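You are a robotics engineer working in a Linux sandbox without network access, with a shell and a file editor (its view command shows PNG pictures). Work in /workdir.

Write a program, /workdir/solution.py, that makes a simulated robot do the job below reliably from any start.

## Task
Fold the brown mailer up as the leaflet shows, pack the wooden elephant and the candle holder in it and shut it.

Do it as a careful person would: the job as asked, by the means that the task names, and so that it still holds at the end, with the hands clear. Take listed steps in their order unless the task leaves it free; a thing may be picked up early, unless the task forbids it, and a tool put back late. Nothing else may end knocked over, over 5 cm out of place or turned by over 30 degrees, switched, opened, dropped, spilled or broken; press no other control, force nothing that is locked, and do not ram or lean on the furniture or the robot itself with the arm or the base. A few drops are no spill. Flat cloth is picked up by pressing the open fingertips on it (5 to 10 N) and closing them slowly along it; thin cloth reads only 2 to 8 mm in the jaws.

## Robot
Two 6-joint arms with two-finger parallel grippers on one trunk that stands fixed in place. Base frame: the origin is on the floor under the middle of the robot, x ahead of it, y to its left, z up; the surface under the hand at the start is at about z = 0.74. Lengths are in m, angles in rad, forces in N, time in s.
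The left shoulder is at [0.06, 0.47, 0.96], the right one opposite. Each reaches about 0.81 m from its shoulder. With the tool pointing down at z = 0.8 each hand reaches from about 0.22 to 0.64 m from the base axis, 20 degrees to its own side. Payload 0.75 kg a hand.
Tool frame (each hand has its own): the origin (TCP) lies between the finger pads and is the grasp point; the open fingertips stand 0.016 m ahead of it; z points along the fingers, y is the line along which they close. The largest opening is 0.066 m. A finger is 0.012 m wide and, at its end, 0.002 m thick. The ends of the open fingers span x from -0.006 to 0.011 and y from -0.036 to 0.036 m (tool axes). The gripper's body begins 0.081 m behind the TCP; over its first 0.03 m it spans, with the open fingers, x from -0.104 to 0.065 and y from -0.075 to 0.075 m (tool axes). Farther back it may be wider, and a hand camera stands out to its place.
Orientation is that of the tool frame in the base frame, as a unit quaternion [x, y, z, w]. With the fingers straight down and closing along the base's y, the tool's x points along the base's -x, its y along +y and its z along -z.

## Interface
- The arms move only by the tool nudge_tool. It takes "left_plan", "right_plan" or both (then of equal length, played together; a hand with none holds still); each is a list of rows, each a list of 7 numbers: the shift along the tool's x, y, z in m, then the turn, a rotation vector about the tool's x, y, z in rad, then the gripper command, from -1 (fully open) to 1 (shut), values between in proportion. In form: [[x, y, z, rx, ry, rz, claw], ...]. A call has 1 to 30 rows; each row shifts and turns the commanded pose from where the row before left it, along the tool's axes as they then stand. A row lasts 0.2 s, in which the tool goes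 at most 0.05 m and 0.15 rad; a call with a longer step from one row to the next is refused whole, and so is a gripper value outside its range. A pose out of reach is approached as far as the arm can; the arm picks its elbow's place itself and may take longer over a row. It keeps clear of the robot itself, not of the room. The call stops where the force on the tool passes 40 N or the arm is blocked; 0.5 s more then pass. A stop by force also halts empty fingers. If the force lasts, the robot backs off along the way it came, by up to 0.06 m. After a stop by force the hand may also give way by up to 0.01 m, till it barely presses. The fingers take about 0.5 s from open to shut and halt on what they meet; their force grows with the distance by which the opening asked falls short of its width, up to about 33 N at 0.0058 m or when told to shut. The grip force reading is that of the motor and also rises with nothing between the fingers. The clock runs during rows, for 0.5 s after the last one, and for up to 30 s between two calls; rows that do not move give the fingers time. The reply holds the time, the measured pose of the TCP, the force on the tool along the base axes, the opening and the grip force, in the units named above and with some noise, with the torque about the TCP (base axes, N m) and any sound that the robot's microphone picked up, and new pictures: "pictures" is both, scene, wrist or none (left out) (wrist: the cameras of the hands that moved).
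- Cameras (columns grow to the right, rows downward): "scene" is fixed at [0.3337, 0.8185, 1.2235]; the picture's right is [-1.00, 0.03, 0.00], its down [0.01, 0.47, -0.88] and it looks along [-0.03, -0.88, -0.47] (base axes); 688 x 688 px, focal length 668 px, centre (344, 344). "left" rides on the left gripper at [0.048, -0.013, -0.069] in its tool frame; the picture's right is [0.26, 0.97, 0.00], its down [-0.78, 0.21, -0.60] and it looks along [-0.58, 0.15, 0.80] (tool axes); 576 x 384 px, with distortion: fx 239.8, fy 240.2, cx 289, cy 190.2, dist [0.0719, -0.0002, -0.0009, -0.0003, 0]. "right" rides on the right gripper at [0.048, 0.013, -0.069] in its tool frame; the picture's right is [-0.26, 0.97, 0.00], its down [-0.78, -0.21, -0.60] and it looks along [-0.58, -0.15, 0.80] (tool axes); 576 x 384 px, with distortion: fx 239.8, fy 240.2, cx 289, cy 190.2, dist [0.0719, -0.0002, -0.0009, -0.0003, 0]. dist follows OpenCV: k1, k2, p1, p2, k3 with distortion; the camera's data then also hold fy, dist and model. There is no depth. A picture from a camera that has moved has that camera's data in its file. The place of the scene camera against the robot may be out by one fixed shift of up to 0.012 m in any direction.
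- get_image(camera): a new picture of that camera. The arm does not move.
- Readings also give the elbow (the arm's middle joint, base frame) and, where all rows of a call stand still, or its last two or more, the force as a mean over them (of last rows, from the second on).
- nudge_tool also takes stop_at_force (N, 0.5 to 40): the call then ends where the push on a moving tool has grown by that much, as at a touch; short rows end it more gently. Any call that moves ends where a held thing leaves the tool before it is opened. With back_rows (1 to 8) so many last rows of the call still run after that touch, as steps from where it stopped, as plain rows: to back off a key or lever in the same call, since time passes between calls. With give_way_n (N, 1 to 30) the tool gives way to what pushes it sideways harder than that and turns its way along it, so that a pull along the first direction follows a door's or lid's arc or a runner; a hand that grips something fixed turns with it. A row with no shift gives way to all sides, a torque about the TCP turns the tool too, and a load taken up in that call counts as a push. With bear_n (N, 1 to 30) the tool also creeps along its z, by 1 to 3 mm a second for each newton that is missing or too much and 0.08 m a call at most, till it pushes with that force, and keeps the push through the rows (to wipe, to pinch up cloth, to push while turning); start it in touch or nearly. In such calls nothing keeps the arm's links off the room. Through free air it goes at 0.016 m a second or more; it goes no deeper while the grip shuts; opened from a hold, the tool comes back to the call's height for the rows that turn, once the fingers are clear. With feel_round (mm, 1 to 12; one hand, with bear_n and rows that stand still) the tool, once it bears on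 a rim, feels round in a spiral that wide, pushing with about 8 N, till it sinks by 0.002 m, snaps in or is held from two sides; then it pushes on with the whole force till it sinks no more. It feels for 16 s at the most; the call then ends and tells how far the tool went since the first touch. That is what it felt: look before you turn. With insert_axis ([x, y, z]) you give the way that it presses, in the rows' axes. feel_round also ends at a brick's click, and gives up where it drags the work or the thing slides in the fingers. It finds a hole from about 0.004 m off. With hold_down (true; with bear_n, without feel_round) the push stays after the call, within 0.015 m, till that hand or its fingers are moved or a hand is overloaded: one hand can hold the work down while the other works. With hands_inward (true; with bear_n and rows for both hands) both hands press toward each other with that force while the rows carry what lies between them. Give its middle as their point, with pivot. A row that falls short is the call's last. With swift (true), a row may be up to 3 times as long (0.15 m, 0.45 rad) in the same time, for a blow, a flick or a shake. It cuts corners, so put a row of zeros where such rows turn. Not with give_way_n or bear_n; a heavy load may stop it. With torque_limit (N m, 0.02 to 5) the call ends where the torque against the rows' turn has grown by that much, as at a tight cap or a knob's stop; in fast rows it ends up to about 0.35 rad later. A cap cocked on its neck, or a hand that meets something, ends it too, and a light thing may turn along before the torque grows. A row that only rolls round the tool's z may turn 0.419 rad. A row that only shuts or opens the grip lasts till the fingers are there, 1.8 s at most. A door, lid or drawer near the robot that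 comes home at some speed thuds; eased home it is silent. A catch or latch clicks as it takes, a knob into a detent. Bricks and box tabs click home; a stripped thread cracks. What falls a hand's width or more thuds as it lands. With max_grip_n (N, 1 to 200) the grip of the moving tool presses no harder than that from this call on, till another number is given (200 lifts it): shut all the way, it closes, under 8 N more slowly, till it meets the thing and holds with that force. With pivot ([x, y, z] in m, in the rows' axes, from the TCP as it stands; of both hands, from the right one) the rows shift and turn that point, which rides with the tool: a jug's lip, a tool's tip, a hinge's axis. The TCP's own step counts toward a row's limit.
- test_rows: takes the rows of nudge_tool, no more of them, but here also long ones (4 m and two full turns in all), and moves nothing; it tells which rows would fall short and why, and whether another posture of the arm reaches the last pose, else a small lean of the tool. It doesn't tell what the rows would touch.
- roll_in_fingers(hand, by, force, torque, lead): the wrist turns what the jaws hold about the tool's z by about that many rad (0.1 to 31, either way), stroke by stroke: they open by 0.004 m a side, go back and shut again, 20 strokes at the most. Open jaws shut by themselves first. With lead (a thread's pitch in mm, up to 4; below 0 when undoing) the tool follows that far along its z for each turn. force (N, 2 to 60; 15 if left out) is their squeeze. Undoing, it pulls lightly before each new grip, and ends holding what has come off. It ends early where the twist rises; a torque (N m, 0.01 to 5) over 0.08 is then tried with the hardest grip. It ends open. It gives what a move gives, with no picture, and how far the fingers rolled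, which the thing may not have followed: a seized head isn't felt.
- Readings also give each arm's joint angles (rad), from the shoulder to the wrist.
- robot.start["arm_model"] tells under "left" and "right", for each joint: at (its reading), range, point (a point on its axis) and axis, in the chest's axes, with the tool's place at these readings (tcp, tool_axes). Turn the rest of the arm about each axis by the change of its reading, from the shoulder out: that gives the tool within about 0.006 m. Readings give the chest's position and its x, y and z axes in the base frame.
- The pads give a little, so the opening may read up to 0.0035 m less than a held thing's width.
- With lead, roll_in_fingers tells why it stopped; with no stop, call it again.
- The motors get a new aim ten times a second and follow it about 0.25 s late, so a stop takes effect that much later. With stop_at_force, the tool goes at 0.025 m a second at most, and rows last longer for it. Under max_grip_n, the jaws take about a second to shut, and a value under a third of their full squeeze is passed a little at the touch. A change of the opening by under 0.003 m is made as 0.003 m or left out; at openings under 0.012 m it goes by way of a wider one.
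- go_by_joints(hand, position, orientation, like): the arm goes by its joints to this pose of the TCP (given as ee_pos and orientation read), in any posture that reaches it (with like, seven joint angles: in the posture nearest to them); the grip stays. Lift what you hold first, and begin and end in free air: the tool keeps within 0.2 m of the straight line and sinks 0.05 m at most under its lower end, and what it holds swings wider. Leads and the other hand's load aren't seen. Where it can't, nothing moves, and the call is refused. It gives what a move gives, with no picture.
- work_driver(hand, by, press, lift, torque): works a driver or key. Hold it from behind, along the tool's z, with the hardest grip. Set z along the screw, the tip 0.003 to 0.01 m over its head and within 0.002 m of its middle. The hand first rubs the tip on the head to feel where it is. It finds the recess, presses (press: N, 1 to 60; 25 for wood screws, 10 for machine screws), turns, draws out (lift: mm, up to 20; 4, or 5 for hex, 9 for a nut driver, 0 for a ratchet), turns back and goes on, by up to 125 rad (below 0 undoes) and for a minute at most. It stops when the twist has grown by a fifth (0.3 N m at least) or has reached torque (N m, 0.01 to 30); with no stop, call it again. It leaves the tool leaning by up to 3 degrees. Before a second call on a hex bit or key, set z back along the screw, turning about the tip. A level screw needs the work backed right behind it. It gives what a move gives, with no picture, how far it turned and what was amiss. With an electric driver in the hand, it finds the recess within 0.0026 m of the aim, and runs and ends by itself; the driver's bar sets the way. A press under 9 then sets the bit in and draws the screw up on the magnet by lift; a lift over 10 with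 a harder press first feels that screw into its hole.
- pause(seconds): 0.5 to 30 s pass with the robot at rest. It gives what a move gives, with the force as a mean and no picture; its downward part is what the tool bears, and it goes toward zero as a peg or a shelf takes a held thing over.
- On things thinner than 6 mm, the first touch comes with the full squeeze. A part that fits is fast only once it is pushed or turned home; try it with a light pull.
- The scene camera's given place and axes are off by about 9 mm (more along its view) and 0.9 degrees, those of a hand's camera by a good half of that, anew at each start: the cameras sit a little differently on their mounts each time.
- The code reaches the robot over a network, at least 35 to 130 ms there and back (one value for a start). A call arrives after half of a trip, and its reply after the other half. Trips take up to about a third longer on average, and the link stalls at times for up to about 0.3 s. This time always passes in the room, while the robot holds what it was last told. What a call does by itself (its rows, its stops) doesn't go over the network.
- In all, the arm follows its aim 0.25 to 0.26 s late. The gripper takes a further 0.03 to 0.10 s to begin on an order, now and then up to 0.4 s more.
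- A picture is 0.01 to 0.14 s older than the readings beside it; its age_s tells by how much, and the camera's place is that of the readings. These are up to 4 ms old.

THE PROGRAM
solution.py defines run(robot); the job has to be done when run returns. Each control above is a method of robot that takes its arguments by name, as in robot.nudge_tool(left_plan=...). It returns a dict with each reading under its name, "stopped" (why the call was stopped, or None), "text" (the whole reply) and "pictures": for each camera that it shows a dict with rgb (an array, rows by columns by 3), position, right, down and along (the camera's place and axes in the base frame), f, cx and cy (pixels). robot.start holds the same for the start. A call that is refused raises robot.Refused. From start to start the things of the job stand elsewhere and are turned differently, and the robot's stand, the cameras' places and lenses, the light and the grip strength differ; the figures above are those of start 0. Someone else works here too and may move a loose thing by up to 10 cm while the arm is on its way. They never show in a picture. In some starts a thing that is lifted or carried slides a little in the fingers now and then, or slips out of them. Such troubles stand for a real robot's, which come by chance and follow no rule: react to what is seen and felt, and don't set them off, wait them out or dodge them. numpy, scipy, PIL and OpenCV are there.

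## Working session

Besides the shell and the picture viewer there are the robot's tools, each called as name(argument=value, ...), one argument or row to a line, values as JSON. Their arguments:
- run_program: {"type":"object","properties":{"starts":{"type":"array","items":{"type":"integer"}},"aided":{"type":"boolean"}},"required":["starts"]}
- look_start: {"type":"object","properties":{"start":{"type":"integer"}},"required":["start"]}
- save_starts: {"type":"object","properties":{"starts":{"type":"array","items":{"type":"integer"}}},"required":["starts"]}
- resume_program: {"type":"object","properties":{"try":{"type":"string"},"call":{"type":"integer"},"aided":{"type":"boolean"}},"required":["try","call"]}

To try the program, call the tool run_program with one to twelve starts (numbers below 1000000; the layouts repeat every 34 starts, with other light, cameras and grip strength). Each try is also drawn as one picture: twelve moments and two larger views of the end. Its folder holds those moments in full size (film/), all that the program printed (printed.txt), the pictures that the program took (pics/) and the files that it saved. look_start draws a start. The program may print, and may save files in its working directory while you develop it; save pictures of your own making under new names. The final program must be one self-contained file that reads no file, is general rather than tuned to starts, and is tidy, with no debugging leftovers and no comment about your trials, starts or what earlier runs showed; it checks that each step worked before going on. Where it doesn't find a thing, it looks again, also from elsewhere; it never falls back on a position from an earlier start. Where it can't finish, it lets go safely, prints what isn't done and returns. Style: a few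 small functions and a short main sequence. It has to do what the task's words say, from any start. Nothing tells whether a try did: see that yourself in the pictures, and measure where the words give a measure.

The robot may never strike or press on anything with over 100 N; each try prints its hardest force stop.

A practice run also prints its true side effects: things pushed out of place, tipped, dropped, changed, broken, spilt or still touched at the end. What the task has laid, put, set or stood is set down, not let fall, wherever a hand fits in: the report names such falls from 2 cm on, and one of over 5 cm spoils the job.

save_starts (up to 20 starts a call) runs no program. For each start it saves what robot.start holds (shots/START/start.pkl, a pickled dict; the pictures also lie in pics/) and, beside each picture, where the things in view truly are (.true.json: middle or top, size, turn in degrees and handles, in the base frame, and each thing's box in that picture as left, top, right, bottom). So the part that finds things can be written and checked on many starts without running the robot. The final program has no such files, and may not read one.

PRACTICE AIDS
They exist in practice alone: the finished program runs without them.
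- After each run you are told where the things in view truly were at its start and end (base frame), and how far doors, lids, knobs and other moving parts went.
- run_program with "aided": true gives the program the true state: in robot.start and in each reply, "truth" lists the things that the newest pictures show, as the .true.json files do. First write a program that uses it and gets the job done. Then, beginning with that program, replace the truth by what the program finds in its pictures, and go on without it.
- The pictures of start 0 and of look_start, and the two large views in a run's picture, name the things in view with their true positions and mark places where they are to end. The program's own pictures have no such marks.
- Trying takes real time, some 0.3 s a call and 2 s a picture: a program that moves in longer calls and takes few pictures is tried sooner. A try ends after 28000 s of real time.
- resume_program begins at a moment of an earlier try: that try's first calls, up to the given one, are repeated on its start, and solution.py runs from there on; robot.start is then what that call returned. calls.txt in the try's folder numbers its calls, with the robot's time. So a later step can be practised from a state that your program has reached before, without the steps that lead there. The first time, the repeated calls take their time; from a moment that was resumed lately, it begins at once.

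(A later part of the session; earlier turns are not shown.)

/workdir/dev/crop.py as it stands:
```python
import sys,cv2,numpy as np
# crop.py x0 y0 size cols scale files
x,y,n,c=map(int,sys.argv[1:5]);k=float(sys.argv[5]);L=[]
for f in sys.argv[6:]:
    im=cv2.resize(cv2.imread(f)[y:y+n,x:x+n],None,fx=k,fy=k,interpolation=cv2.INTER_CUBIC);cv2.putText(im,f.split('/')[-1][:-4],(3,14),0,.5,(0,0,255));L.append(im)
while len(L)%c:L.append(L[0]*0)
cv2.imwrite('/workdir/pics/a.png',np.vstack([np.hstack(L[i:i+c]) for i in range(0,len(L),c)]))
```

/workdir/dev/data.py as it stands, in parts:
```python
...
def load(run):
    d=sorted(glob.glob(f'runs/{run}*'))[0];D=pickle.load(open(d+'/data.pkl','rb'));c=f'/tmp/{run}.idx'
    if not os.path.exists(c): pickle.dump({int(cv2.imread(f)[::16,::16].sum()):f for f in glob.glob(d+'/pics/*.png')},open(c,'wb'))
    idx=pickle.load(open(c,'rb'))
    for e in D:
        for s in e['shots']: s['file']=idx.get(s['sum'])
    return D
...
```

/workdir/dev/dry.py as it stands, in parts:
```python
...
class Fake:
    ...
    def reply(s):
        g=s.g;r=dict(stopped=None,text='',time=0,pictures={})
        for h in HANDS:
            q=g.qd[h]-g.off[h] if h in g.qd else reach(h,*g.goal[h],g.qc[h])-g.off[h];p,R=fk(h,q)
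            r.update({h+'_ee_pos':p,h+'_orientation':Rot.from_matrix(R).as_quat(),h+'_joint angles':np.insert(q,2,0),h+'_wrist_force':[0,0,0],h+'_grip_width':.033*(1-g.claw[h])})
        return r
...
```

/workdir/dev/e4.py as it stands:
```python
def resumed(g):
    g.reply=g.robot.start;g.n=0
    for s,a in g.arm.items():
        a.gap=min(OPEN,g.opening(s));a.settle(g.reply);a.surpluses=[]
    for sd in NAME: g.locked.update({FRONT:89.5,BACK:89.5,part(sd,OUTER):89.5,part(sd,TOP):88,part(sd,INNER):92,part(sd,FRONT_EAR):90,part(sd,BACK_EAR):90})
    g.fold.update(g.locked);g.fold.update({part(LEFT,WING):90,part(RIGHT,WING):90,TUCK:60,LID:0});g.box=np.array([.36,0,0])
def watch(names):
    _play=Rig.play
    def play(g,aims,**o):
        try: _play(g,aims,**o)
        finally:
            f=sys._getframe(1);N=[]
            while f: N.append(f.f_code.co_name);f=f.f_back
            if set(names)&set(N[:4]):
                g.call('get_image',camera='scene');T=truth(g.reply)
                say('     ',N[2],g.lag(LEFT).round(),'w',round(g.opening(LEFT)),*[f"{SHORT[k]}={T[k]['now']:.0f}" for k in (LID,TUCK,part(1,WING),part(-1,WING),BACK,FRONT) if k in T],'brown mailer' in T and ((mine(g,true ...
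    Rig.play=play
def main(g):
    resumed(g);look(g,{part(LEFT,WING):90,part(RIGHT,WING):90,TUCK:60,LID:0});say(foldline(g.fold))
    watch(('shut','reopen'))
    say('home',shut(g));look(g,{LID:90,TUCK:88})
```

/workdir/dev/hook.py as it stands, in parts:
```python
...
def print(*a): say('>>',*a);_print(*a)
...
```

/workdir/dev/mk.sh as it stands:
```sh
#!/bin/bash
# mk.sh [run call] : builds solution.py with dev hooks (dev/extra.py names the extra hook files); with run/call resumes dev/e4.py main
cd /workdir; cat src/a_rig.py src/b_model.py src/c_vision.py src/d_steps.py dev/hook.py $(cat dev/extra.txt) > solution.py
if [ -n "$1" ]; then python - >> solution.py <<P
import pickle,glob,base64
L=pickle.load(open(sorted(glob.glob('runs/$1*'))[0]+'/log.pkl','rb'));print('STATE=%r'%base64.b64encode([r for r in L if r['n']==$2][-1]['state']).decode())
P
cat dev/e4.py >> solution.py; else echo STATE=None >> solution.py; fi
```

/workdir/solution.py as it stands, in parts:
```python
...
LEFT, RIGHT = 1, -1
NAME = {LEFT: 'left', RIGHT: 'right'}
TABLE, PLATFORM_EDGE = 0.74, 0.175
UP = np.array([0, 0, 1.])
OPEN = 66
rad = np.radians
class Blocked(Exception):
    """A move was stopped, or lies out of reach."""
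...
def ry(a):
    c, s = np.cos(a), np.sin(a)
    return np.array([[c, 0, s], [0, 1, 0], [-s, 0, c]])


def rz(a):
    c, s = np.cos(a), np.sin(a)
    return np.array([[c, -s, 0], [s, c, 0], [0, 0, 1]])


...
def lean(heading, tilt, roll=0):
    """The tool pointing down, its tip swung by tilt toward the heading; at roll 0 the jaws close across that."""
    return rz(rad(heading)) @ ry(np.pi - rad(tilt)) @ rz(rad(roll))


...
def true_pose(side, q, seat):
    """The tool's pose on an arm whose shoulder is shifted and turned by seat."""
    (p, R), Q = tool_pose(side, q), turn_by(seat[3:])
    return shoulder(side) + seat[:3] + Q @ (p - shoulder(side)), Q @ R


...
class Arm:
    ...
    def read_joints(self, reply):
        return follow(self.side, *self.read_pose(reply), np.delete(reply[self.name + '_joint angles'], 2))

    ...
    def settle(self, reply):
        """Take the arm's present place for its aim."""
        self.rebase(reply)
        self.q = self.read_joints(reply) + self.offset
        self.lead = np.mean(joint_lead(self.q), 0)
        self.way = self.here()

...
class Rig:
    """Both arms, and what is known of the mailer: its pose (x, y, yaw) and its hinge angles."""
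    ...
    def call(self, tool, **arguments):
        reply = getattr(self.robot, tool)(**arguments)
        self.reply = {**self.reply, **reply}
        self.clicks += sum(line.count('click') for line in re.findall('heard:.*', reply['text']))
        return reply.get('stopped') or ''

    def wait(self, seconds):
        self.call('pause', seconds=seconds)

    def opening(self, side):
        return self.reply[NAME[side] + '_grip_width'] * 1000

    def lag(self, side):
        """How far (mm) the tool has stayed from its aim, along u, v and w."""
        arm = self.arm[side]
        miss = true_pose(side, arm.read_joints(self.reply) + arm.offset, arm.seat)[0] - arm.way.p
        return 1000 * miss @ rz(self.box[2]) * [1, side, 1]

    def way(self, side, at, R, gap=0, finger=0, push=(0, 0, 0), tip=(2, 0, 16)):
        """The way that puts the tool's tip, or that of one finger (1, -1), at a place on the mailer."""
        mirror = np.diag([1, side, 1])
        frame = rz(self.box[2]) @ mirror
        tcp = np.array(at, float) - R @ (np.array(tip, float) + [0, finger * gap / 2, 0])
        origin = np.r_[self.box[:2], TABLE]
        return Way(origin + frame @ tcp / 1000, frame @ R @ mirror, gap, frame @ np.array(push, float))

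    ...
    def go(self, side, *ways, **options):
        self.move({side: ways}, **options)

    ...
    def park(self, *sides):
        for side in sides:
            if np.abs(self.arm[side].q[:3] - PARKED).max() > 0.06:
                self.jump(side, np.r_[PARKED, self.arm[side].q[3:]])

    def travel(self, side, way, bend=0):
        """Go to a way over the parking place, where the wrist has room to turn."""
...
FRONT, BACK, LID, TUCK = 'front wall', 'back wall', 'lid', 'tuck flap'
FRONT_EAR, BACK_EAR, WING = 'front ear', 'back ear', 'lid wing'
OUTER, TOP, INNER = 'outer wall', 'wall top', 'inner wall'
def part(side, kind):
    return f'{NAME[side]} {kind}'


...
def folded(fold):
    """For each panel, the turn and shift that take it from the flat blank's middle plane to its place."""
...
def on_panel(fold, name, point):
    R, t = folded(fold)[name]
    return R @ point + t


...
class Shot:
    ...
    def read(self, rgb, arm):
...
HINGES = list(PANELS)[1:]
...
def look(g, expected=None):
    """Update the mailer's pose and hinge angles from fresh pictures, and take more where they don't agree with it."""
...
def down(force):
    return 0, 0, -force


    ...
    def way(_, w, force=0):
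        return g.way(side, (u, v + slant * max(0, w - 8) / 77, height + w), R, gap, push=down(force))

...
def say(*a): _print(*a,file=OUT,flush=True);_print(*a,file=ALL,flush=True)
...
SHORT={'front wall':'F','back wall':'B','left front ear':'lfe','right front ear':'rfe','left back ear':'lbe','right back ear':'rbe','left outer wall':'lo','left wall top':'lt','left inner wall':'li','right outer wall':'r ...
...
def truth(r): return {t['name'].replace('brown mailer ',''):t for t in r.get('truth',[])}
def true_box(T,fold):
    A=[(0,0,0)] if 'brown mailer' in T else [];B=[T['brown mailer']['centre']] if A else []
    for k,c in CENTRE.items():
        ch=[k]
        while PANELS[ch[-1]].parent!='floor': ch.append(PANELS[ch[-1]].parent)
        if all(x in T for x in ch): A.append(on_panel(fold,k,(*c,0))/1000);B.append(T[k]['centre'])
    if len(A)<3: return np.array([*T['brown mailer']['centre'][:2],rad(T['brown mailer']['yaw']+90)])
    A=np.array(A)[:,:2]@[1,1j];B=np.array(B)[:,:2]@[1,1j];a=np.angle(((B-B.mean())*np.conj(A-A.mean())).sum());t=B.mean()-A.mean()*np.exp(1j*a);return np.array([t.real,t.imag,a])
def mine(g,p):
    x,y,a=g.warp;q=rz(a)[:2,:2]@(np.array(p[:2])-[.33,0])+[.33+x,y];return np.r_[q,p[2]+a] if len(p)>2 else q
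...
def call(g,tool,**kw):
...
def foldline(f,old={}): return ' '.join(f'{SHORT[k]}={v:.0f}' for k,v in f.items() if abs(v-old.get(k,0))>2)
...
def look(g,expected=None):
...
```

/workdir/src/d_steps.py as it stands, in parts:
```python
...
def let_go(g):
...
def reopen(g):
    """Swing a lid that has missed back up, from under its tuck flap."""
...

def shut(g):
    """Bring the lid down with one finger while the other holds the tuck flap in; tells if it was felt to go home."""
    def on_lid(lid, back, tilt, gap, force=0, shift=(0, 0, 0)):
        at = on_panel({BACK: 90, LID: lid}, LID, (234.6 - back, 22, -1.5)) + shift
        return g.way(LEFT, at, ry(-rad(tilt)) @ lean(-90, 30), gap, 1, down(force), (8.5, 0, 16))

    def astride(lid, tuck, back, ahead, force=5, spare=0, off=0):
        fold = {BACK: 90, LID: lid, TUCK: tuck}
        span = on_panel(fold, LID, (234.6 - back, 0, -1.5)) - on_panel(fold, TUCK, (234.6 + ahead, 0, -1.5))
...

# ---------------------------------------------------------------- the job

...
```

View /workdir/pics/a.png

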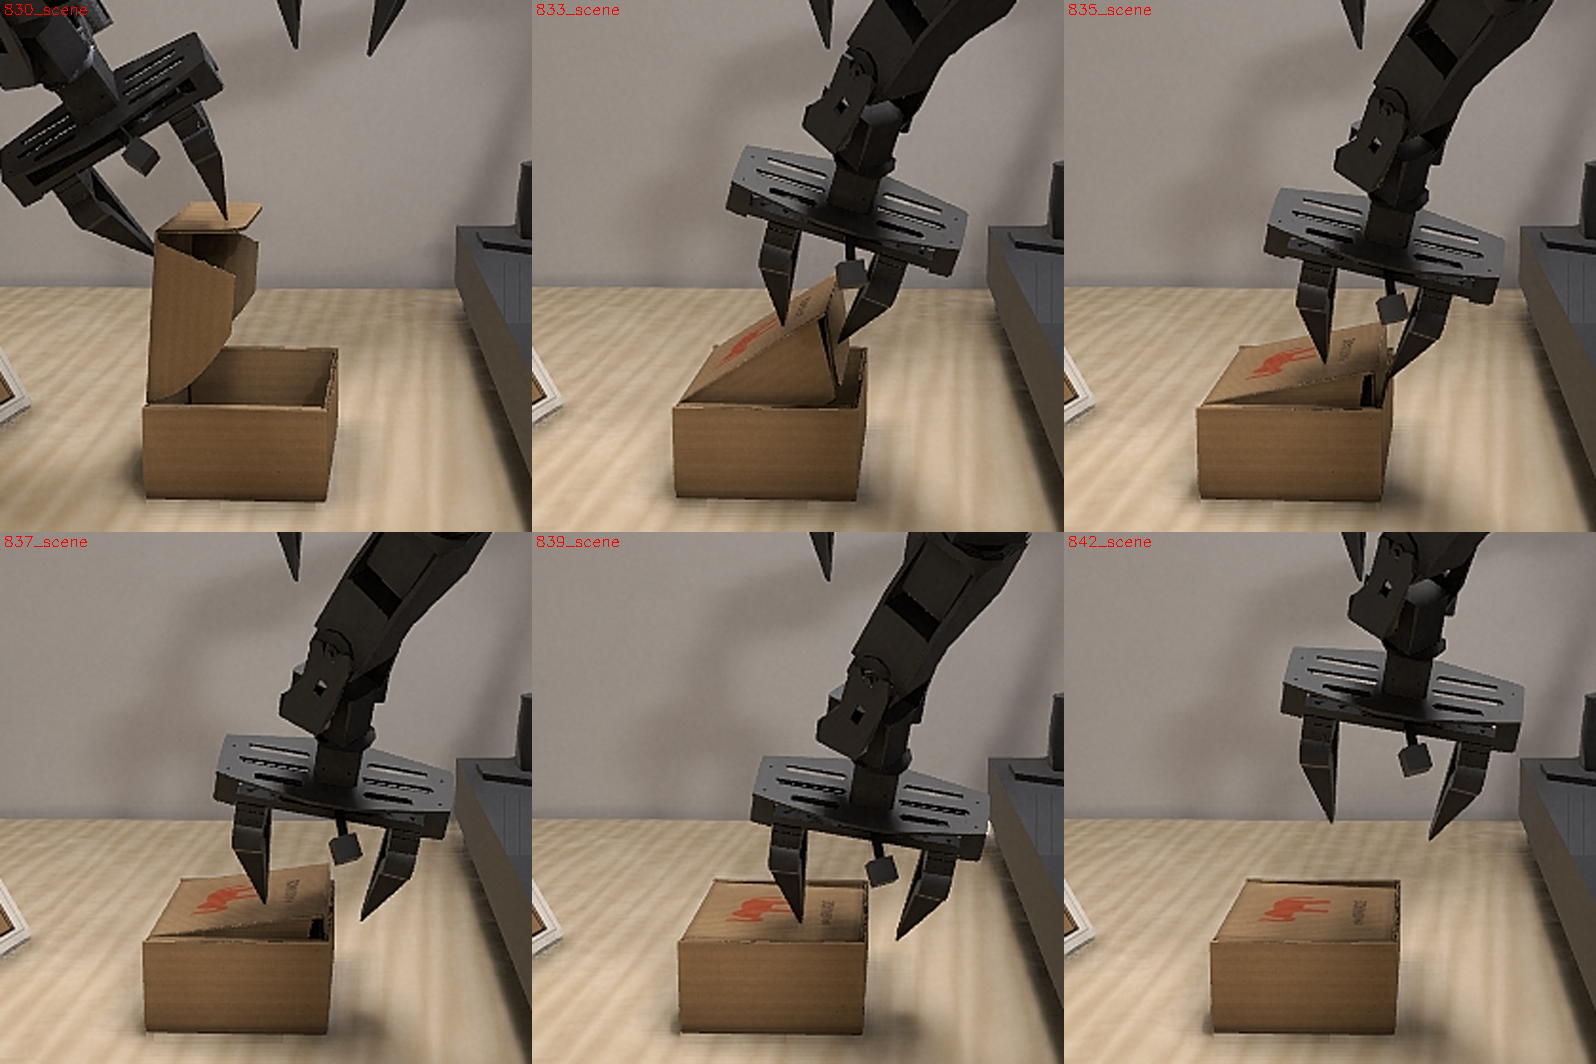

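```bash
cd /workdir; python - <<'E'
s=open('dev/e4.py').read()
s=s[:s.index('def main')]+'''def state(g,tag=''):
    g.call('get_image',camera='scene');T=truth(g.reply)
    say('     ',tag,g.lag(LEFT).round(),'w',round(g.opening(LEFT)),*[f"{SHORT[k]}={T[k]['now']:.0f}" for k in (LID,TUCK,part(1,WING),part(-1,WING),BACK,FRONT) if k in T],'brown mailer' in T and (mine(g,true_box(T,{**g.fold,**{k:T[k]['now'] for k in HINGES if k in T}}))*[1000,1000,57.3]).round(1),T.get('brown mailer',{}).get('tilt'))
def main(g):
    resumed(g);g.box=np.array([.362,.003,0]);state(g,'start');g.call('get_image',camera='left')
    def on_lid(lid, back, tilt, gap, force=0, shift=(0, 0, 0)):
        at = on_panel({BACK: 90, LID: lid}, LID, (234.6 - back, 22, -1.5)) + shift
        return g.way(LEFT, at, ry(-rad(tilt)) @ lean(-90, 30), gap, 1, down(force), (8.5, 0, 16))
    say(g.arm[LEFT].way.p,g.arm[LEFT].way.R,on_lid(72,44,11,44).p)
    g.go(LEFT, on_lid(74, 44, 11, 52, 4), on_lid(76, 44, 10, OPEN, 5), step=2);state(g)
    g.go(LEFT, on_lid(82, 44, 10, OPEN, 8), on_lid(90, 44, 10, OPEN, 10), step=8);state(g)
    g.wait(6);state(g)
    g.go(LEFT, on_lid(90, 44, 10, OPEN), on_lid(90, 44, 10, OPEN, shift=70 * UP));state(g)
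    g.park(LEFT);g.wait(3);state(g)
    look(g,{LID:90,TUCK:88});say(foldline(g.fold))
'''
open('dev/e4.py','w').write(s)
E
dev/mk.sh 100_start144 66; python -c "import ast;ast.parse(open('solution.py').read())"
```

```text
(no output)
```

resume_program(
  try="099_start144",
  call=759,
  aided=true,
)

```text
start 144: the program ran to its end; ended at 1328 s after 5 calls; force stops 1, the hardest at 45 N; side effects: gift box lid is still touched; gift box flap is still touched; picture: runs/109_start144/film.png
truly, at the start (base frame, m): brown mailer middle [0.256, 0.086, 0.741], turned -67.0 degrees; wooden elephant middle [0.306, 0.4, 0.748], turned 175.0 degrees; brown mailer inside top [0.26, 0.087, 0.743], turned -67.0 degrees; candle holder middle [0.328, -0.244, 0.75], turned -83.0 degrees; brown mailer right wall top middle [0.318, -0.059, 0.741], turned to 0.0 degrees (shut 90.0, open 0.0); brown mailer right outer wall middle [0.305, -0.028, 0.741], turned to -0.0 degrees (shut 90.0, open 0.0); brown mailer right inner wall middle [0.331, -0.09, 0.741], turned to 0.0 degrees (shut 90.0, open 0.0); brown mailer left lid wing middle [0.379, 0.252, 0.741], turned to 0.0 degrees (shut 90.0, open 0.0); brown mailer right back ear middle [0.383, 0.013, 0.741], turned to 0.0 degrees (shut 90.0, open 0.0); brown mailer left back ear middle [0.292, 0.227, 0.741], turned to 0.0 degrees (shut 90.0, open 0.0); brown mailer right front ear middle [0.22, -0.056, 0.741], turned to -0.0 degrees (shut 90.0, open 0.0); brown mailer right lid wing middle [0.461, 0.059, 0.741], turned to 0.0 degrees (shut 90.0, open 0.0); brown mailer back wall middle [0.339, 0.121, 0.741], turned to -0.0 degrees (shut 90.0, open 0.0); brown mailer left inner wall middle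 [0.181, 0.262, 0.741], turned to 0.0 degrees (shut 90.0, open 0.0); brown mailer left wall top middle [0.194, 0.231, 0.741], turned to 0.0 degrees (shut 90.0, open 0.0); brown mailer lid middle [0.419, 0.155, 0.741], turned to -0.0 degrees (shut 90.0, open 0.0)
truly, at the end (base frame, m): brown mailer middle [0.372, -0.017, 0.741], turned -91.0 degrees; wooden elephant middle [0.371, 0.024, 0.751], turned 3.0 degrees; brown mailer inside top [0.376, -0.017, 0.743], turned -91.0 degrees; candle holder middle [0.372, -0.047, 0.753], turned 77.0 degrees; brown mailer tuck flap middle [0.321, -0.016, 0.828], turned to 92.7 degrees (shut 90.0, open 0.0); brown mailer lid middle [0.383, -0.017, 0.828], turned to 67.4 degrees (shut 90.0, open 0.0); brown mailer left lid wing middle [0.374, 0.063, 0.808], turned to 94.5 degrees (shut 90.0, open 0.0); brown mailer left wall top middle [0.374, 0.073, 0.803], turned to 87.3 degrees (shut 90.0, open 0.0); brown mailer front wall middle [0.311, -0.016, 0.772], turned to 86.0 degrees (shut 90.0, open 0.0); brown mailer left front ear middle [0.339, 0.074, 0.772], turned to 89.5 degrees (shut 90.0, open 0.0); brown mailer left outer wall middle [0.374, 0.076, 0.772], turned to 89.5 degrees (shut 90.0, open 0.0); brown mailer right lid wing middle [0.371, -0.097, 0.808], turned to 94.4 degrees (shut 90.0, open 0.0); brown mailer back wall middle [0.433, -0.018, 0.772], turned to 86.6 degrees (shut 90.0, open 0.0); brown mailer right wall top middle [0.371, -0.107, 0.803], turned to 88.3 degrees (shut 90.0, open 0.0); brown mailer right front ear middle [0.336, -0.107, 0.772], turned to 89.5 degrees (shut 90.0, open 0.0); brown mailer right inner wall middle [0.371, -0.104, 0.773], turned to 91.1 degrees (shut 90.0, open 0.0)
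truly, parts that move: brown mailer right wall top turns from 90 (shut) to 0 (open) degrees: 0 at the start, 0 to 88.3 on the way, 88.3 at the end; brown mailer right outer wall turns from 90 (shut) to 0 (open) degrees: -0 at the start, -0 to 89.5 on the way, 89.5 at the end; brown mailer right inner wall turns from 90 (shut) to 0 (open) degrees: 0 at the start, 0 to 91.1 on the way, 91.1 at the end; brown mailer left lid wing turns from 90 (shut) to 0 (open) degrees: 0 at the start, 0 to 94.7 on the way, 94.5 at the end; brown mailer right back ear turns from 90 (shut) to 0 (open) degrees: 0 at the start, 0 to 0 on the way, 0 at the end; brown mailer left back ear turns from 90 (shut) to 0 (open) degrees: 0 at the start, 0 to 89.5 on the way, 89.5 at the end; brown mailer right front ear turns from 90 (shut) to 0 (open) degrees: -0 at the start, -0 to 89.5 on the way, 89.5 at the end; brown mailer right lid wing turns from 90 (shut) to 0 (open) degrees: 0 at the start, 0 to 94.6 on the way, 94.4 at the end
```

```bash
cd /workdir; cat runs/109_start144/all.txt | cut -c1-250; ls runs/109_start144/pics runs/109_start144/film; python dev/crop.py 190 150 280 3 1.9 runs/109_start144/pics/*_scene.png
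```

```text
      start [0. 0. 0.] w 44 lid=63 tk=99 lw=94 rw=94 B=90 F=87 [375.5 -15.2  -1.1] 0
[0.3367 0.0246 0.8522] [[ 0.1279  0.9667  0.2217]
 [ 0.8558  0.0054 -0.5173]
 [-0.5013  0.2558 -0.8266]] [0.3293 0.0256 0.8393]
#3 main:1635 |l e[16 -3 15] F[ 8  5 38] w64  || F=84 B=87 lfe=90 lbe=90 lo=90 lt=87 li=92 rt=88 lid=68 lw=94 rw=94 tk=90
       [16. -3. 15.] w 64 lid=68 tk=90 lw=94 rw=94 B=87 F=84 [375.2 -15.8  -1.1] 0
#5 main:1636 |l e[19 -2 33] F[-3  2  4] w62 stopped in row 2 (left hand): the force on the tool passed its limit at 45 N (the readings are from after the  || 
Blocked('stopped in row 2 (left hand): the force on the tool passed its limit at 45 N (the readings are from after the stop); the commanded pose is now the measured one') ['run:1574', 'main:1636', 'go:307', 'move:324', 'play:338', 'halt:344']
real time 39 sim [1328.0]
runs/109_start144/film:
00_1309s.png
01_1309s.png
02_1323s.png
03_1323s.png
04_1323s.png
05_1323s.png
06_1327s.png
07_1327s.png
08_1327s.png
09_1327s.png
10_1328s.png
11_1328s.png

runs/109_start144/pics:
825_scene.json
825_scene.png
826_left.json
826_left.png
828_scene.json
828_scene.png
```

View /workdir/pics/a.png

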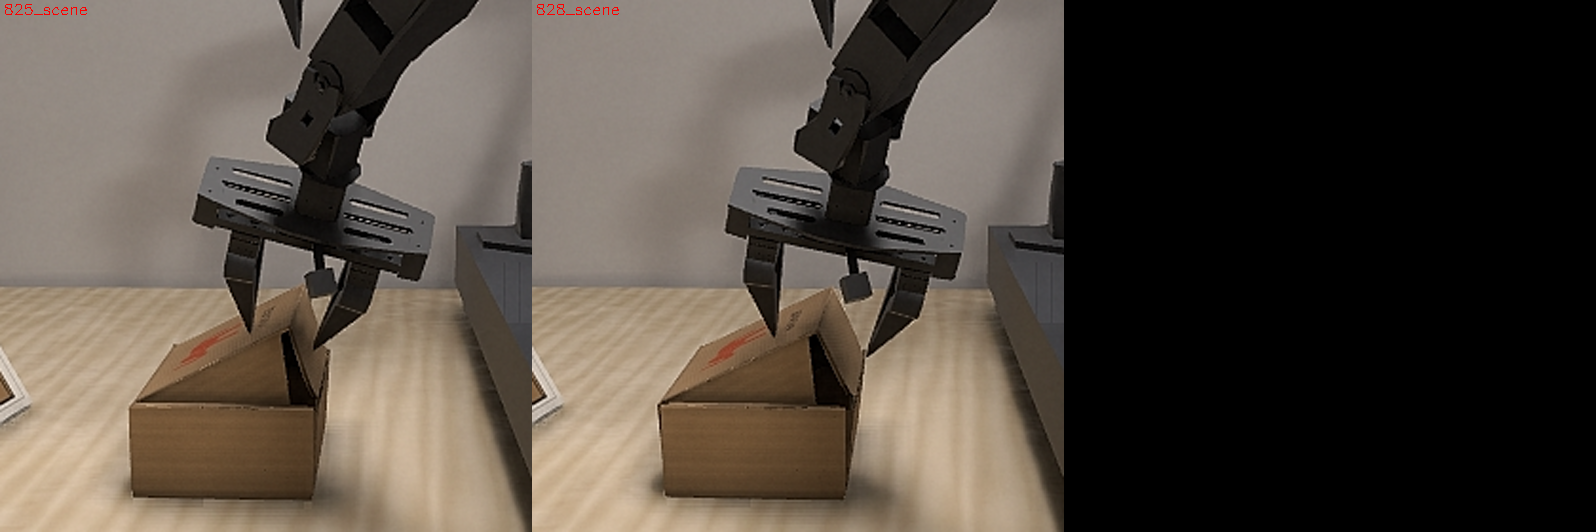

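```bash
cd /workdir; python - <<'E'
s=open('dev/e4.py').read()
s=s[:s.index('def main')]+'''def main(g):
    resumed(g);g.box=np.array([.362,.003,0]);state(g,'start');a=g.arm[LEFT];say(a.way.p,a.way.R[:,1],g.reply['left_wrist_force'],[a.way.p+a.way.R@[.0085,s*g.opening(LEFT)/2000,.016] for s in (1,-1)])
'''
open('dev/e4.py','w').write(s)
E
dev/mk.sh 100_start144 66
```

```text
(no output)
```

resume_program(
  try="099_start144",
  call=756,
  aided=true,
)

```text
start 144: the program ran to its end; ended at 1316 s after 1 calls; force stops 0; side effects: gift box flap is still touched; picture: runs/110_start144/film.png
truly, at the start (base frame, m): brown mailer middle [0.256, 0.086, 0.741], turned -67.0 degrees; wooden elephant middle [0.306, 0.4, 0.748], turned 175.0 degrees; brown mailer inside top [0.26, 0.087, 0.743], turned -67.0 degrees; candle holder middle [0.328, -0.244, 0.75], turned -83.0 degrees; brown mailer right wall top middle [0.318, -0.059, 0.741], turned to 0.0 degrees (shut 90.0, open 0.0); brown mailer right outer wall middle [0.305, -0.028, 0.741], turned to -0.0 degrees (shut 90.0, open 0.0); brown mailer right inner wall middle [0.331, -0.09, 0.741], turned to 0.0 degrees (shut 90.0, open 0.0); brown mailer left lid wing middle [0.379, 0.252, 0.741], turned to 0.0 degrees (shut 90.0, open 0.0); brown mailer right back ear middle [0.383, 0.013, 0.741], turned to 0.0 degrees (shut 90.0, open 0.0); brown mailer left back ear middle [0.292, 0.227, 0.741], turned to 0.0 degrees (shut 90.0, open 0.0); brown mailer right front ear middle [0.22, -0.056, 0.741], turned to -0.0 degrees (shut 90.0, open 0.0); brown mailer right lid wing middle [0.461, 0.059, 0.741], turned to 0.0 degrees (shut 90.0, open 0.0); brown mailer back wall middle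 [0.339, 0.121, 0.741], turned to -0.0 degrees (shut 90.0, open 0.0); brown mailer left inner wall middle [0.181, 0.262, 0.741], turned to 0.0 degrees (shut 90.0, open 0.0); brown mailer left wall top middle [0.194, 0.231, 0.741], turned to 0.0 degrees (shut 90.0, open 0.0); brown mailer lid middle [0.419, 0.155, 0.741], turned to -0.0 degrees (shut 90.0, open 0.0)
truly, at the end (base frame, m): brown mailer middle [0.365, -0.014, 0.741], turned -91.0 degrees; wooden elephant middle [0.366, 0.026, 0.751], turned 3.0 degrees; brown mailer inside top [0.369, -0.014, 0.743], turned -91.0 degrees; candle holder middle [0.366, -0.043, 0.753], turned 77.0 degrees; brown mailer tuck flap middle [0.385, -0.015, 0.916], turned to 86.6 degrees (shut 90.0, open 0.0); brown mailer left lid wing middle [0.397, 0.065, 0.859], turned to 94.5 degrees (shut 90.0, open 0.0); brown mailer lid middle [0.418, -0.016, 0.86], turned to 5.0 degrees (shut 90.0, open 0.0); brown mailer left wall top middle [0.367, 0.076, 0.803], turned to 87.3 degrees (shut 90.0, open 0.0); brown mailer right lid wing middle [0.393, -0.095, 0.859], turned to 94.5 degrees (shut 90.0, open 0.0); brown mailer back wall middle [0.424, -0.016, 0.772], turned to 90.4 degrees (shut 90.0, open 0.0); brown mailer left inner wall middle [0.367, 0.072, 0.773], turned to 92.0 degrees (shut 90.0, open 0.0); brown mailer left outer wall middle [0.367, 0.079, 0.772], turned to 89.6 degrees (shut 90.0, open 0.0); brown mailer left front ear middle [0.334, 0.077, 0.771], turned to 89.5 degrees (shut 90.0, open 0.0); brown mailer right wall top middle [0.362, -0.105, 0.803], turned to 88.3 degrees (shut 90.0, open 0.0); brown mailer front wall middle [0.306, -0.013, 0.772], turned to 89.6 degrees (shut 90.0, open 0.0); brown mailer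 right inner wall middle [0.363, -0.101, 0.773], turned to 91.0 degrees (shut 90.0, open 0.0)
truly, parts that move: brown mailer right wall top turns from 90 (shut) to 0 (open) degrees: 0 at the start, 0 to 88.3 on the way, 88.3 at the end; brown mailer right outer wall turns from 90 (shut) to 0 (open) degrees: -0 at the start, -0 to 89.5 on the way, 89.5 at the end; brown mailer right inner wall turns from 90 (shut) to 0 (open) degrees: 0 at the start, 0 to 91 on the way, 91 at the end; brown mailer left lid wing turns from 90 (shut) to 0 (open) degrees: 0 at the start, 0 to 94.7 on the way, 94.5 at the end; brown mailer right back ear turns from 90 (shut) to 0 (open) degrees: 0 at the start, 0 to 0 on the way, 0 at the end; brown mailer left back ear turns from 90 (shut) to 0 (open) degrees: 0 at the start, 0 to 89.5 on the way, 89.5 at the end; brown mailer right front ear turns from 90 (shut) to 0 (open) degrees: -0 at the start, -0 to -0 on the way, -0 at the end; brown mailer right lid wing turns from 90 (shut) to 0 (open) degrees: 0 at the start, 0 to 94.6 on the way, 94.5 at the end
```

resume_program(
  try="099_start144",
  call=758,
  aided=true,
)

```text
start 144: the program ran to its end; ended at 1321 s after 1 calls; force stops 0; side effects: gift box lid is still touched; gift box flap is still touched; picture: runs/111_start144/film.png
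truly, at the start (base frame, m): brown mailer middle [0.256, 0.086, 0.741], turned -67.0 degrees; wooden elephant middle [0.306, 0.4, 0.748], turned 175.0 degrees; brown mailer inside top [0.26, 0.087, 0.743], turned -67.0 degrees; candle holder middle [0.328, -0.244, 0.75], turned -83.0 degrees; brown mailer right wall top middle [0.318, -0.059, 0.741], turned to 0.0 degrees (shut 90.0, open 0.0); brown mailer right outer wall middle [0.305, -0.028, 0.741], turned to -0.0 degrees (shut 90.0, open 0.0); brown mailer right inner wall middle [0.331, -0.09, 0.741], turned to 0.0 degrees (shut 90.0, open 0.0); brown mailer left lid wing middle [0.379, 0.252, 0.741], turned to 0.0 degrees (shut 90.0, open 0.0); brown mailer right back ear middle [0.383, 0.013, 0.741], turned to 0.0 degrees (shut 90.0, open 0.0); brown mailer left back ear middle [0.292, 0.227, 0.741], turned to 0.0 degrees (shut 90.0, open 0.0); brown mailer right front ear middle [0.22, -0.056, 0.741], turned to -0.0 degrees (shut 90.0, open 0.0); brown mailer right lid wing middle [0.461, 0.059, 0.741], turned to 0.0 degrees (shut 90.0, open 0.0); brown mailer back wall middle [0.339, 0.121, 0.741], turned to -0.0 degrees (shut 90.0, open 0.0); brown mailer left inner wall middle [0.181, 0.262, 0.741], turned to 0.0 degrees (shut 90.0, open 0.0); brown mailer left wall top middle [0.194, 0.231, 0.741], turned to 0.0 degrees (shut 90.0, open 0.0); brown mailer lid middle [0.419, 0.155, 0.741], turned to -0.0 degrees (shut 90.0, open 0.0)
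truly, at the end (base frame, m): brown mailer middle [0.368, -0.016, 0.741], turned -91.0 degrees; wooden elephant middle [0.368, 0.024, 0.751], turned 3.0 degrees; brown mailer inside top [0.372, -0.016, 0.743], turned -91.0 degrees; candle holder middle [0.368, -0.046, 0.753], turned 77.0 degrees; brown mailer tuck flap middle [0.323, -0.015, 0.834], turned to 111.9 degrees (shut 90.0, open 0.0); brown mailer lid middle [0.376, -0.016, 0.832], turned to 58.1 degrees (shut 90.0, open 0.0); brown mailer left lid wing middle [0.366, 0.064, 0.813], turned to 94.5 degrees (shut 90.0, open 0.0); brown mailer left wall top middle [0.37, 0.074, 0.803], turned to 87.3 degrees (shut 90.0, open 0.0); brown mailer front wall middle [0.309, -0.015, 0.772], turned to 89.6 degrees (shut 90.0, open 0.0); brown mailer left inner wall middle [0.37, 0.07, 0.773], turned to 92.0 degrees (shut 90.0, open 0.0); brown mailer left outer wall middle [0.37, 0.077, 0.772], turned to 89.6 degrees (shut 90.0, open 0.0); brown mailer right lid wing middle [0.362, -0.096, 0.813], turned to 94.5 degrees (shut 90.0, open 0.0); brown mailer back wall middle [0.426, -0.017, 0.772], turned to 91.3 degrees (shut 90.0, open 0.0); brown mailer right wall top middle [0.366, -0.106, 0.803], turned to 88.3 degrees (shut 90.0, open 0.0); brown mailer right inner wall middle [0.366, -0.103, 0.773], turned to 91.0 degrees (shut 90.0, open 0.0); brown mailer right outer wall middle [0.366, -0.11, 0.772], turned to 89.6 degrees (shut 90.0, open 0.0)
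truly, parts that move: brown mailer right wall top turns from 90 (shut) to 0 (open) degrees: 0 at the start, 0 to 88.3 on the way, 88.3 at the end; brown mailer right outer wall turns from 90 (shut) to 0 (open) degrees: -0 at the start, -0 to 89.6 on the way, 89.6 at the end; brown mailer right inner wall turns from 90 (shut) to 0 (open) degrees: 0 at the start, 0 to 91 on the way, 91 at the end; brown mailer left lid wing turns from 90 (shut) to 0 (open) degrees: 0 at the start, 0 to 94.7 on the way, 94.5 at the end; brown mailer right back ear turns from 90 (shut) to 0 (open) degrees: 0 at the start, 0 to 0 on the way, 0 at the end; brown mailer left back ear turns from 90 (shut) to 0 (open) degrees: 0 at the start, 0 to 89.5 on the way, 89.5 at the end; brown mailer right front ear turns from 90 (shut) to 0 (open) degrees: -0 at the start, -0 to -0 on the way, -0 at the end; brown mailer right lid wing turns from 90 (shut) to 0 (open) degrees: 0 at the start, 0 to 94.6 on the way, 94.5 at the end
```

```bash
cd /workdir; for r in 110 111; do cat runs/${r}_start144/out.txt; done; python dev/crop.py 190 150 280 3 1.9 runs/11[01]_start144/pics/*_scene.png runs/109_start144/pics/825_scene.png
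```

```text
      start [0. 0. 0.] w 51 lid=5 tk=87 lw=94 rw=94 B=90 F=90 [367.7 -13.   -1.4] 0
[0.4082 0.0278 0.9188] [ 0.8627  0.0044 -0.5058] [-8.9, 8.3, 1.5] [array([0.4211, 0.0275, 0.8902]), array([0.377 , 0.0272, 0.9161])]
real time 7 sim [1316.4]
      start [0. 0. 0.] w 37 lid=58 tk=112 lw=94 rw=94 B=91 F=90 [370.9 -14.8  -1.2] 0
[0.3383 0.026  0.8566] [ 0.9573 -0.0074  0.2889] [3.5, -6.6, 0.3] [array([0.3611, 0.0252, 0.8445]), array([0.3259, 0.0254, 0.8339])]
real time 18 sim [1320.9]
```

View /workdir/pics/a.png

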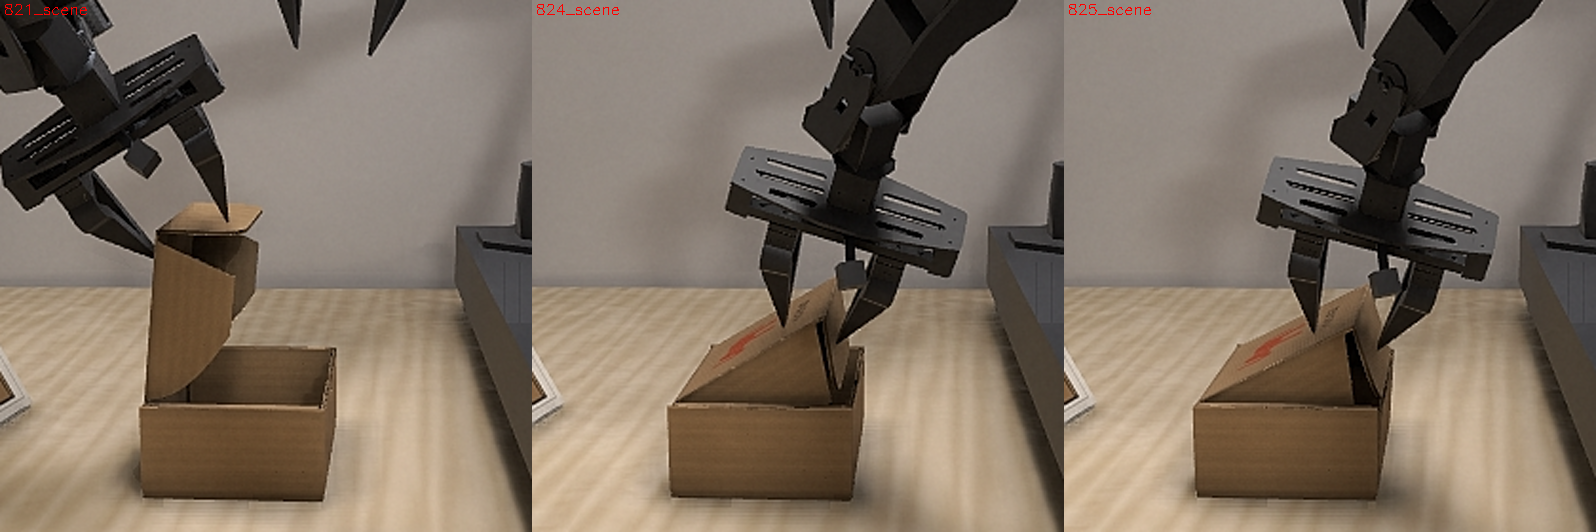

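```bash
cd /workdir; python - <<'E'
import pickle,numpy as np,json,glob
np.set_printoptions(precision=4,suppress=True,linewidth=200)
L=pickle.load(open('runs/108_start144/log.pkl','rb'))
for r in L:
    if 12<=r['n']<=21: print('108',r['n'],r['tag'],np.array(r['reply']['left_ee_pos']),np.array(r['reply']['left_orientation']),r['reply']['left_grip_width'],r['reply']['left_gripper_force'])
for k in ('110','111','109'):
    L=pickle.load(open(f'runs/{k}_start144/log.pkl','rb'));r=L[0]
    print(k,r['n'],r['tag'],np.array(r['reply']['left_ee_pos']),np.array(r['reply']['left_orientation']),r['reply']['left_grip_width'],r['reply']['left_gripper_force'])
exec(open('src/a_rig.py').read()+open('src/b_model.py').read())
for lid,tuck,back,ahead in (15,103,32,42),(30,115,42,40),(45,126,44,37),(55,128,44,35),(64,127,44,35),(68,122,44,28),(72,113,44,22):
    fold={BACK:90,LID:lid,TUCK:tuck}
    a=on_panel(fold, LID, (234.6 - back, 0, -1.5));b=on_panel(fold, TUCK, (234.6 + ahead, 0, -1.5));s=a-b
    print(lid,tuck,a.round(1),b.round(1),'gap %.1f tilt %.1f'%(np.linalg.norm(s),np.degrees(np.arctan2(s[2],s[0]))),'tip',on_panel(fold,TUCK,(290,0,-1.5)).round(1))
E
```

```text
108 12 shut:1381 [0.4069 0.0276 0.9249] [ 0.611  0.704 -0.362 -0.01 ] 0.0512 0.2
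108 13 shut:1381 [0.4069 0.0276 0.9249] [ 0.611  0.704 -0.362 -0.01 ] 0.0512 0.2
108 14 shut:1382 [0.3373 0.0271 0.8564] [ 0.7    0.655 -0.091  0.271] 0.0382 3.8
108 15 shut:1382 [0.3373 0.0271 0.8565] [ 0.7    0.654 -0.091  0.272] 0.0382 3.7
108 16 shut:1382 [0.3373 0.0271 0.8565] [ 0.7    0.654 -0.091  0.272] 0.0382 3.7
108 17 shut:1383 [0.3282 0.0289 0.8322] [ 0.7    0.663 -0.11   0.243] 0.0437 0.5
108 18 shut:1383 [0.3282 0.0289 0.8322] [ 0.7    0.663 -0.11   0.243] 0.0437 0.5
108 19 shut:1384 [0.3152 0.0282 0.8265] [ 0.696  0.67  -0.13   0.223] 0.0655 0.1
108 20 shut:1384 [0.3152 0.0282 0.8265] [ 0.696  0.67  -0.13   0.223] 0.0655 0.1
108 21 shut:1388 [0.3127 0.0287 0.8125] [ 0.695  0.67  -0.131  0.225] 0.0655 0.3
110 1 state:1627 [0.4061 0.0278 0.9232] [ 0.608  0.706 -0.363 -0.014] 0.0512 0.1
111 1 state:1627 [0.3375 0.0271 0.8557] [ 0.699  0.656 -0.09   0.271] 0.0367 3.8
109 1 state:1627 [0.3357 0.0253 0.8516] [ 0.692  0.662 -0.108  0.267] 0.0437 2.0
15 103 [ 39.1   0.  142.7] [ -8.4   0.  154.8] gap 49.0 tilt -14.3 tip [-20.3   0.  148.5]
30 115 [ 24.    0.  126.1] [-22.5   0.  129.8] gap 46.6 tilt -4.6 tip [-31.3   0.  117.2]
45 126 [ 10.1   0.  113.5] [-29.3   0.  107.2] gap 39.9 tilt 9.0 tip [-32.2   0.   89.1]
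55 128 [  2.    0.  104.2] [-34.5   0.   93.2] gap 38.2 tilt 16.8 tip [-33.5   0.   72.8]
64 127 [-3.8  0.  94.8] [-38.8   0.   78.1] gap 38.8 tilt 25.5 tip [-34.9   0.   58.1]
68 122 [-5.9  0.  90.3] [-43.9   0.   77.6] gap 40.1 tilt 18.6 tip [-39.1   0.   50.6]
72 113 [-7.7  0.  85.7] [-49.6   0.   75.9] gap 43.0 tilt 13.3 tip [-46.7   0.   42.6]
```

```bash
cd /workdir; python - <<'E'
s=open('src/d_steps.py').read()
old=s[s.index('def shut(g):'):s.index('# ---------------------------------------------------------------- the job')]
new='''def on_lid(g, lid, back=44, tilt=10, gap=OPEN, force=0, shift=(0, 0, 0)):
    """The far finger's tip on the lid, that much back from its edge."""
    at = on_panel({BACK: 90, LID: lid}, LID, (234.6 - back, 22, -1.5)) + shift
    return g.way(LEFT, at, ry(-rad(tilt)) @ lean(-90, 30), gap, 1, down(force), (8.5, 0, 16))


def tuck_in(g):
    """Bring the lid down with one finger while the other holds the tuck flap in, farther if it lands on the wall."""
    def astride(lid, tuck, back, ahead, force=5, spare=0, off=0):
        fold = {BACK: 90, LID: lid, TUCK: tuck}
        span = on_panel(fold, LID, (234.6 - back, 0, -1.5)) - on_panel(fold, TUCK, (234.6 + ahead, 0, -1.5))
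        tilt, gap = np.degrees(np.arctan2(span[2], span[0])), np.linalg.norm(span)
        shift = span / gap * spare / 2 + ([0, 0.6, 0] - ry(-rad(tilt)) @ lean(-90, 30)[:, 2]) * off
        return on_lid(g, lid, back, tilt, min(OPEN, gap + spare), force, shift)

    start = g.fold[LID]
    first = (start, 90, np.interp(start, [0, 30], [24, 42]), 42)
    g.travel(LEFT, astride(*first, 0, 16, 65), 1)
    g.go(LEFT, astride(*first, 0, 16, 40), astride(*first, 3, 16), astride(*first, 3))
    g.go(LEFT, *[astride(*at) for at in ((15, 103, 32, 42), (30, 115, 42, 40), (45, 126, 44, 37)) if at[0] > start],
         step=8)
    for tuck in BENDS:
        g.go(LEFT, astride(50, tuck, 44, 35, 4), step=4, hold=3)
        g.go(LEFT, *[astride(lid, tuck, 44, 35, 4) for lid in (59, 68)], step=4, hold=3)
        if g.lag(LEFT)[2] < 3:
            g.go(LEFT, astride(70, 122, 44, 28, 4), astride(72, 113, 44, 22, 4), step=4)
            return g.go(LEFT, on_lid(g, 74, 44, 11, 52, 4), on_lid(g, 76, force=5), step=2)
    g.go(LEFT, astride(45, 126, 44, 37))
    raise Blocked('the tuck flap does not go in')


def shut(g):
    """Tuck the lid in and press it down; tells if it was felt to go home."""
    if g.fold[LID] < 30:
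        centre(g, 0.36, 0.7)
    let_go(g)
    if g.fold[LID] > 30 and g.fold[LID] + g.fold[TUCK] < 155:
        reopen(g)
    if g.fold[LID] < 55:
        tuck_in(g)
    else:
        g.travel(LEFT, on_lid(g, g.fold[LID], shift=70 * UP), 1)
        g.go(LEFT, on_lid(g, g.fold[LID]))
    g.go(LEFT, on_lid(g, 82, force=8), on_lid(g, 90, force=10), step=8)
    g.wait(6)
    home = g.lag(LEFT)[2] < 2
    g.go(LEFT, on_lid(g, 90), on_lid(g, 90, shift=70 * UP))
    g.park(LEFT)
    g.wait(3)
    return home


'''
open('src/d_steps.py','w').write(s.replace(old,new))
open('dev/e4.py','w').write('''def resumed(g):
    g.reply=g.robot.start;g.n=0
    for s,a in g.arm.items():
        a.gap=min(OPEN,g.opening(s));a.settle(g.reply);a.surpluses=[]
    for sd in NAME: g.locked.update({FRONT:89.5,BACK:89.5,part(sd,OUTER):89.5,part(sd,TOP):88,part(sd,INNER):92,part(sd,FRONT_EAR):90,part(sd,BACK_EAR):90})
    g.fold.update(g.locked);g.fold.update({part(LEFT,WING):90,part(RIGHT,WING):90,TUCK:60,LID:0});g.box=np.array([.36,0,0])
def state(g,tag='',shot=True):
    if shot: g.call('get_image',camera='scene')
    T=truth(g.reply);f={**g.fold,**{k:T[k]['now'] for k in HINGES if k in T}};a=g.arm[LEFT];o=''
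    if 'brown mailer' in T:
        b=mine(g,true_box(T,f));p,R=true_pose(LEFT,a.read_joints(g.reply)+a.offset,a.seat);P=folded(f)
        tips=[rz(-b[2])@(p+R@[.0085,s*g.opening(LEFT)/2000,.016]-[b[0],b[1],TABLE])*1000 for s in(1,-1)]
        x=[P[k][0].T@(t-P[k][1]) for k,t in zip((LID,TUCK),tips)]
        o=f'{(b*[1000,1000,57.3]).round().astype(int)} a={234.6-x[0][0]:.0f}/{x[0][2]:.0f} b={x[1][0]-234.6:.0f}/{x[1][2]:.0f} tip={on_panel(f,TUCK,(290,0,-1.5))[::2].round()}'
    say('  ',tag,g.lag(LEFT).round().astype(int),'w%d'%g.opening(LEFT),*[f"{SHORT[k]}={T[k]['now']:.0f}" for k in (LID,TUCK) if k in T],o)
def watch(names,shot=False):
    _play=Rig.play
    def play(g,aims,**o):
        try: _play(g,aims,**o)
        finally:
            f=sys._getframe(1);N=[]
            while f: N.append(f.f_code.co_name);f=f.f_back
            if set(names)&set(N[:4]): state(g,N[2][:7],shot)
    Rig.play=play
def begin(g,dx=0,dy=0,yaw=0,dz=0):
    global TABLE
    resumed(g);g.box=np.array([.362+dx/1000,.003+dy/1000,rad(yaw)]);g.call('get_image',camera='scene');watch(('shut','reopen','tuck_in'))
    global centre
    centre=lambda *a:None
    g.arm[LEFT].seat=g.arm[LEFT].seat-np.r_[0,0,dz/1000,0,0,0]
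''')
open('dev/try.sh','w').write('''#!/bin/bash
# try.sh 'python body of main' : resume build on start 144
cd /workdir; dev/mk.sh 100_start144 66; printf 'def main(g):\\n    global BENDS\\n    %s\\n' "$1" >> solution.py; python -c "import ast;ast.parse(open('solution.py').read())"
''')
E
chmod +x dev/try.sh; dev/try.sh 'BENDS=134,142,150;begin(g);say("home",shut(g));g.wait(30);state(g,"end")'
```

```text
(no output)
```

resume_program(
  try="099_start144",
  call=753,
  aided=true,
)

```text
start 144: the program ran to its end; ended at 1375 s after 18 calls; force stops 0; side effects: none; picture: runs/112_start144/film.png
truly, at the start (base frame, m): brown mailer middle [0.256, 0.086, 0.741], turned -67.0 degrees; wooden elephant middle [0.306, 0.4, 0.748], turned 175.0 degrees; brown mailer inside top [0.26, 0.087, 0.743], turned -67.0 degrees; candle holder middle [0.328, -0.244, 0.75], turned -83.0 degrees; brown mailer right wall top middle [0.318, -0.059, 0.741], turned to 0.0 degrees (shut 90.0, open 0.0); brown mailer right outer wall middle [0.305, -0.028, 0.741], turned to -0.0 degrees (shut 90.0, open 0.0); brown mailer right inner wall middle [0.331, -0.09, 0.741], turned to 0.0 degrees (shut 90.0, open 0.0); brown mailer left lid wing middle [0.379, 0.252, 0.741], turned to 0.0 degrees (shut 90.0, open 0.0); brown mailer right back ear middle [0.383, 0.013, 0.741], turned to 0.0 degrees (shut 90.0, open 0.0); brown mailer left back ear middle [0.292, 0.227, 0.741], turned to 0.0 degrees (shut 90.0, open 0.0); brown mailer right front ear middle [0.22, -0.056, 0.741], turned to -0.0 degrees (shut 90.0, open 0.0); brown mailer right lid wing middle [0.461, 0.059, 0.741], turned to 0.0 degrees (shut 90.0, open 0.0); brown mailer back wall middle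 [0.339, 0.121, 0.741], turned to -0.0 degrees (shut 90.0, open 0.0); brown mailer left inner wall middle [0.181, 0.262, 0.741], turned to 0.0 degrees (shut 90.0, open 0.0); brown mailer left wall top middle [0.194, 0.231, 0.741], turned to 0.0 degrees (shut 90.0, open 0.0); brown mailer lid middle [0.419, 0.155, 0.741], turned to -0.0 degrees (shut 90.0, open 0.0)
truly, at the end (base frame, m): brown mailer middle [0.366, -0.012, 0.741], turned -90.0 degrees; wooden elephant middle [0.362, 0.029, 0.751], turned 4.0 degrees; brown mailer inside top [0.37, -0.012, 0.743], turned -90.0 degrees; candle holder middle [0.364, -0.044, 0.753], turned 79.0 degrees; brown mailer right wall top middle [0.365, -0.102, 0.803], turned to 88.3 degrees (shut 90.0, open 0.0); brown mailer right outer wall middle [0.365, -0.106, 0.772], turned to 89.5 degrees (shut 90.0, open 0.0); brown mailer right inner wall middle [0.365, -0.099, 0.773], turned to 91.0 degrees (shut 90.0, open 0.0); brown mailer right lid wing middle [0.366, -0.092, 0.778], turned to 94.4 degrees (shut 90.0, open 0.0); brown mailer left wall top middle [0.366, 0.078, 0.803], turned to 87.3 degrees (shut 90.0, open 0.0); brown mailer lid middle [0.366, -0.012, 0.8], turned to 91.5 degrees (shut 90.0, open 0.0); brown mailer left lid wing middle [0.366, 0.068, 0.778], turned to 94.5 degrees (shut 90.0, open 0.0); brown mailer left outer wall middle [0.366, 0.081, 0.772], turned to 89.6 degrees (shut 90.0, open 0.0); brown mailer left inner wall middle [0.366, 0.074, 0.773], turned to 92.0 degrees (shut 90.0, open 0.0); brown mailer front wall middle [0.306, -0.012, 0.772], turned to 89.4 degrees (shut 90.0, open 0.0); brown mailer tuck flap middle [0.309, -0.012, 0.771], turned to 88.1 degrees (shut 90.0, open 0.0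); brown mailer back wall middle [0.424, -0.012, 0.772], turned to 90.8 degrees (shut 90.0, open 0.0)
truly, parts that move: brown mailer right wall top turns from 90 (shut) to 0 (open) degrees: 0 at the start, 0 to 88.3 on the way, 88.3 at the end; brown mailer right outer wall turns from 90 (shut) to 0 (open) degrees: -0 at the start, -0 to 89.5 on the way, 89.5 at the end; brown mailer right inner wall turns from 90 (shut) to 0 (open) degrees: 0 at the start, 0 to 91 on the way, 91 at the end; brown mailer left lid wing turns from 90 (shut) to 0 (open) degrees: 0 at the start, 0 to 94.7 on the way, 94.5 at the end; brown mailer right back ear turns from 90 (shut) to 0 (open) degrees: 0 at the start, 0 to 0 on the way, 0 at the end; brown mailer left back ear turns from 90 (shut) to 0 (open) degrees: 0 at the start, 0 to 89.5 on the way, 89.5 at the end; brown mailer right front ear turns from 90 (shut) to 0 (open) degrees: -0 at the start, -0 to -0 on the way, -0 at the end; brown mailer right lid wing turns from 90 (shut) to 0 (open) degrees: 0 at the start, 0 to 94.6 on the way, 94.4 at the end
```

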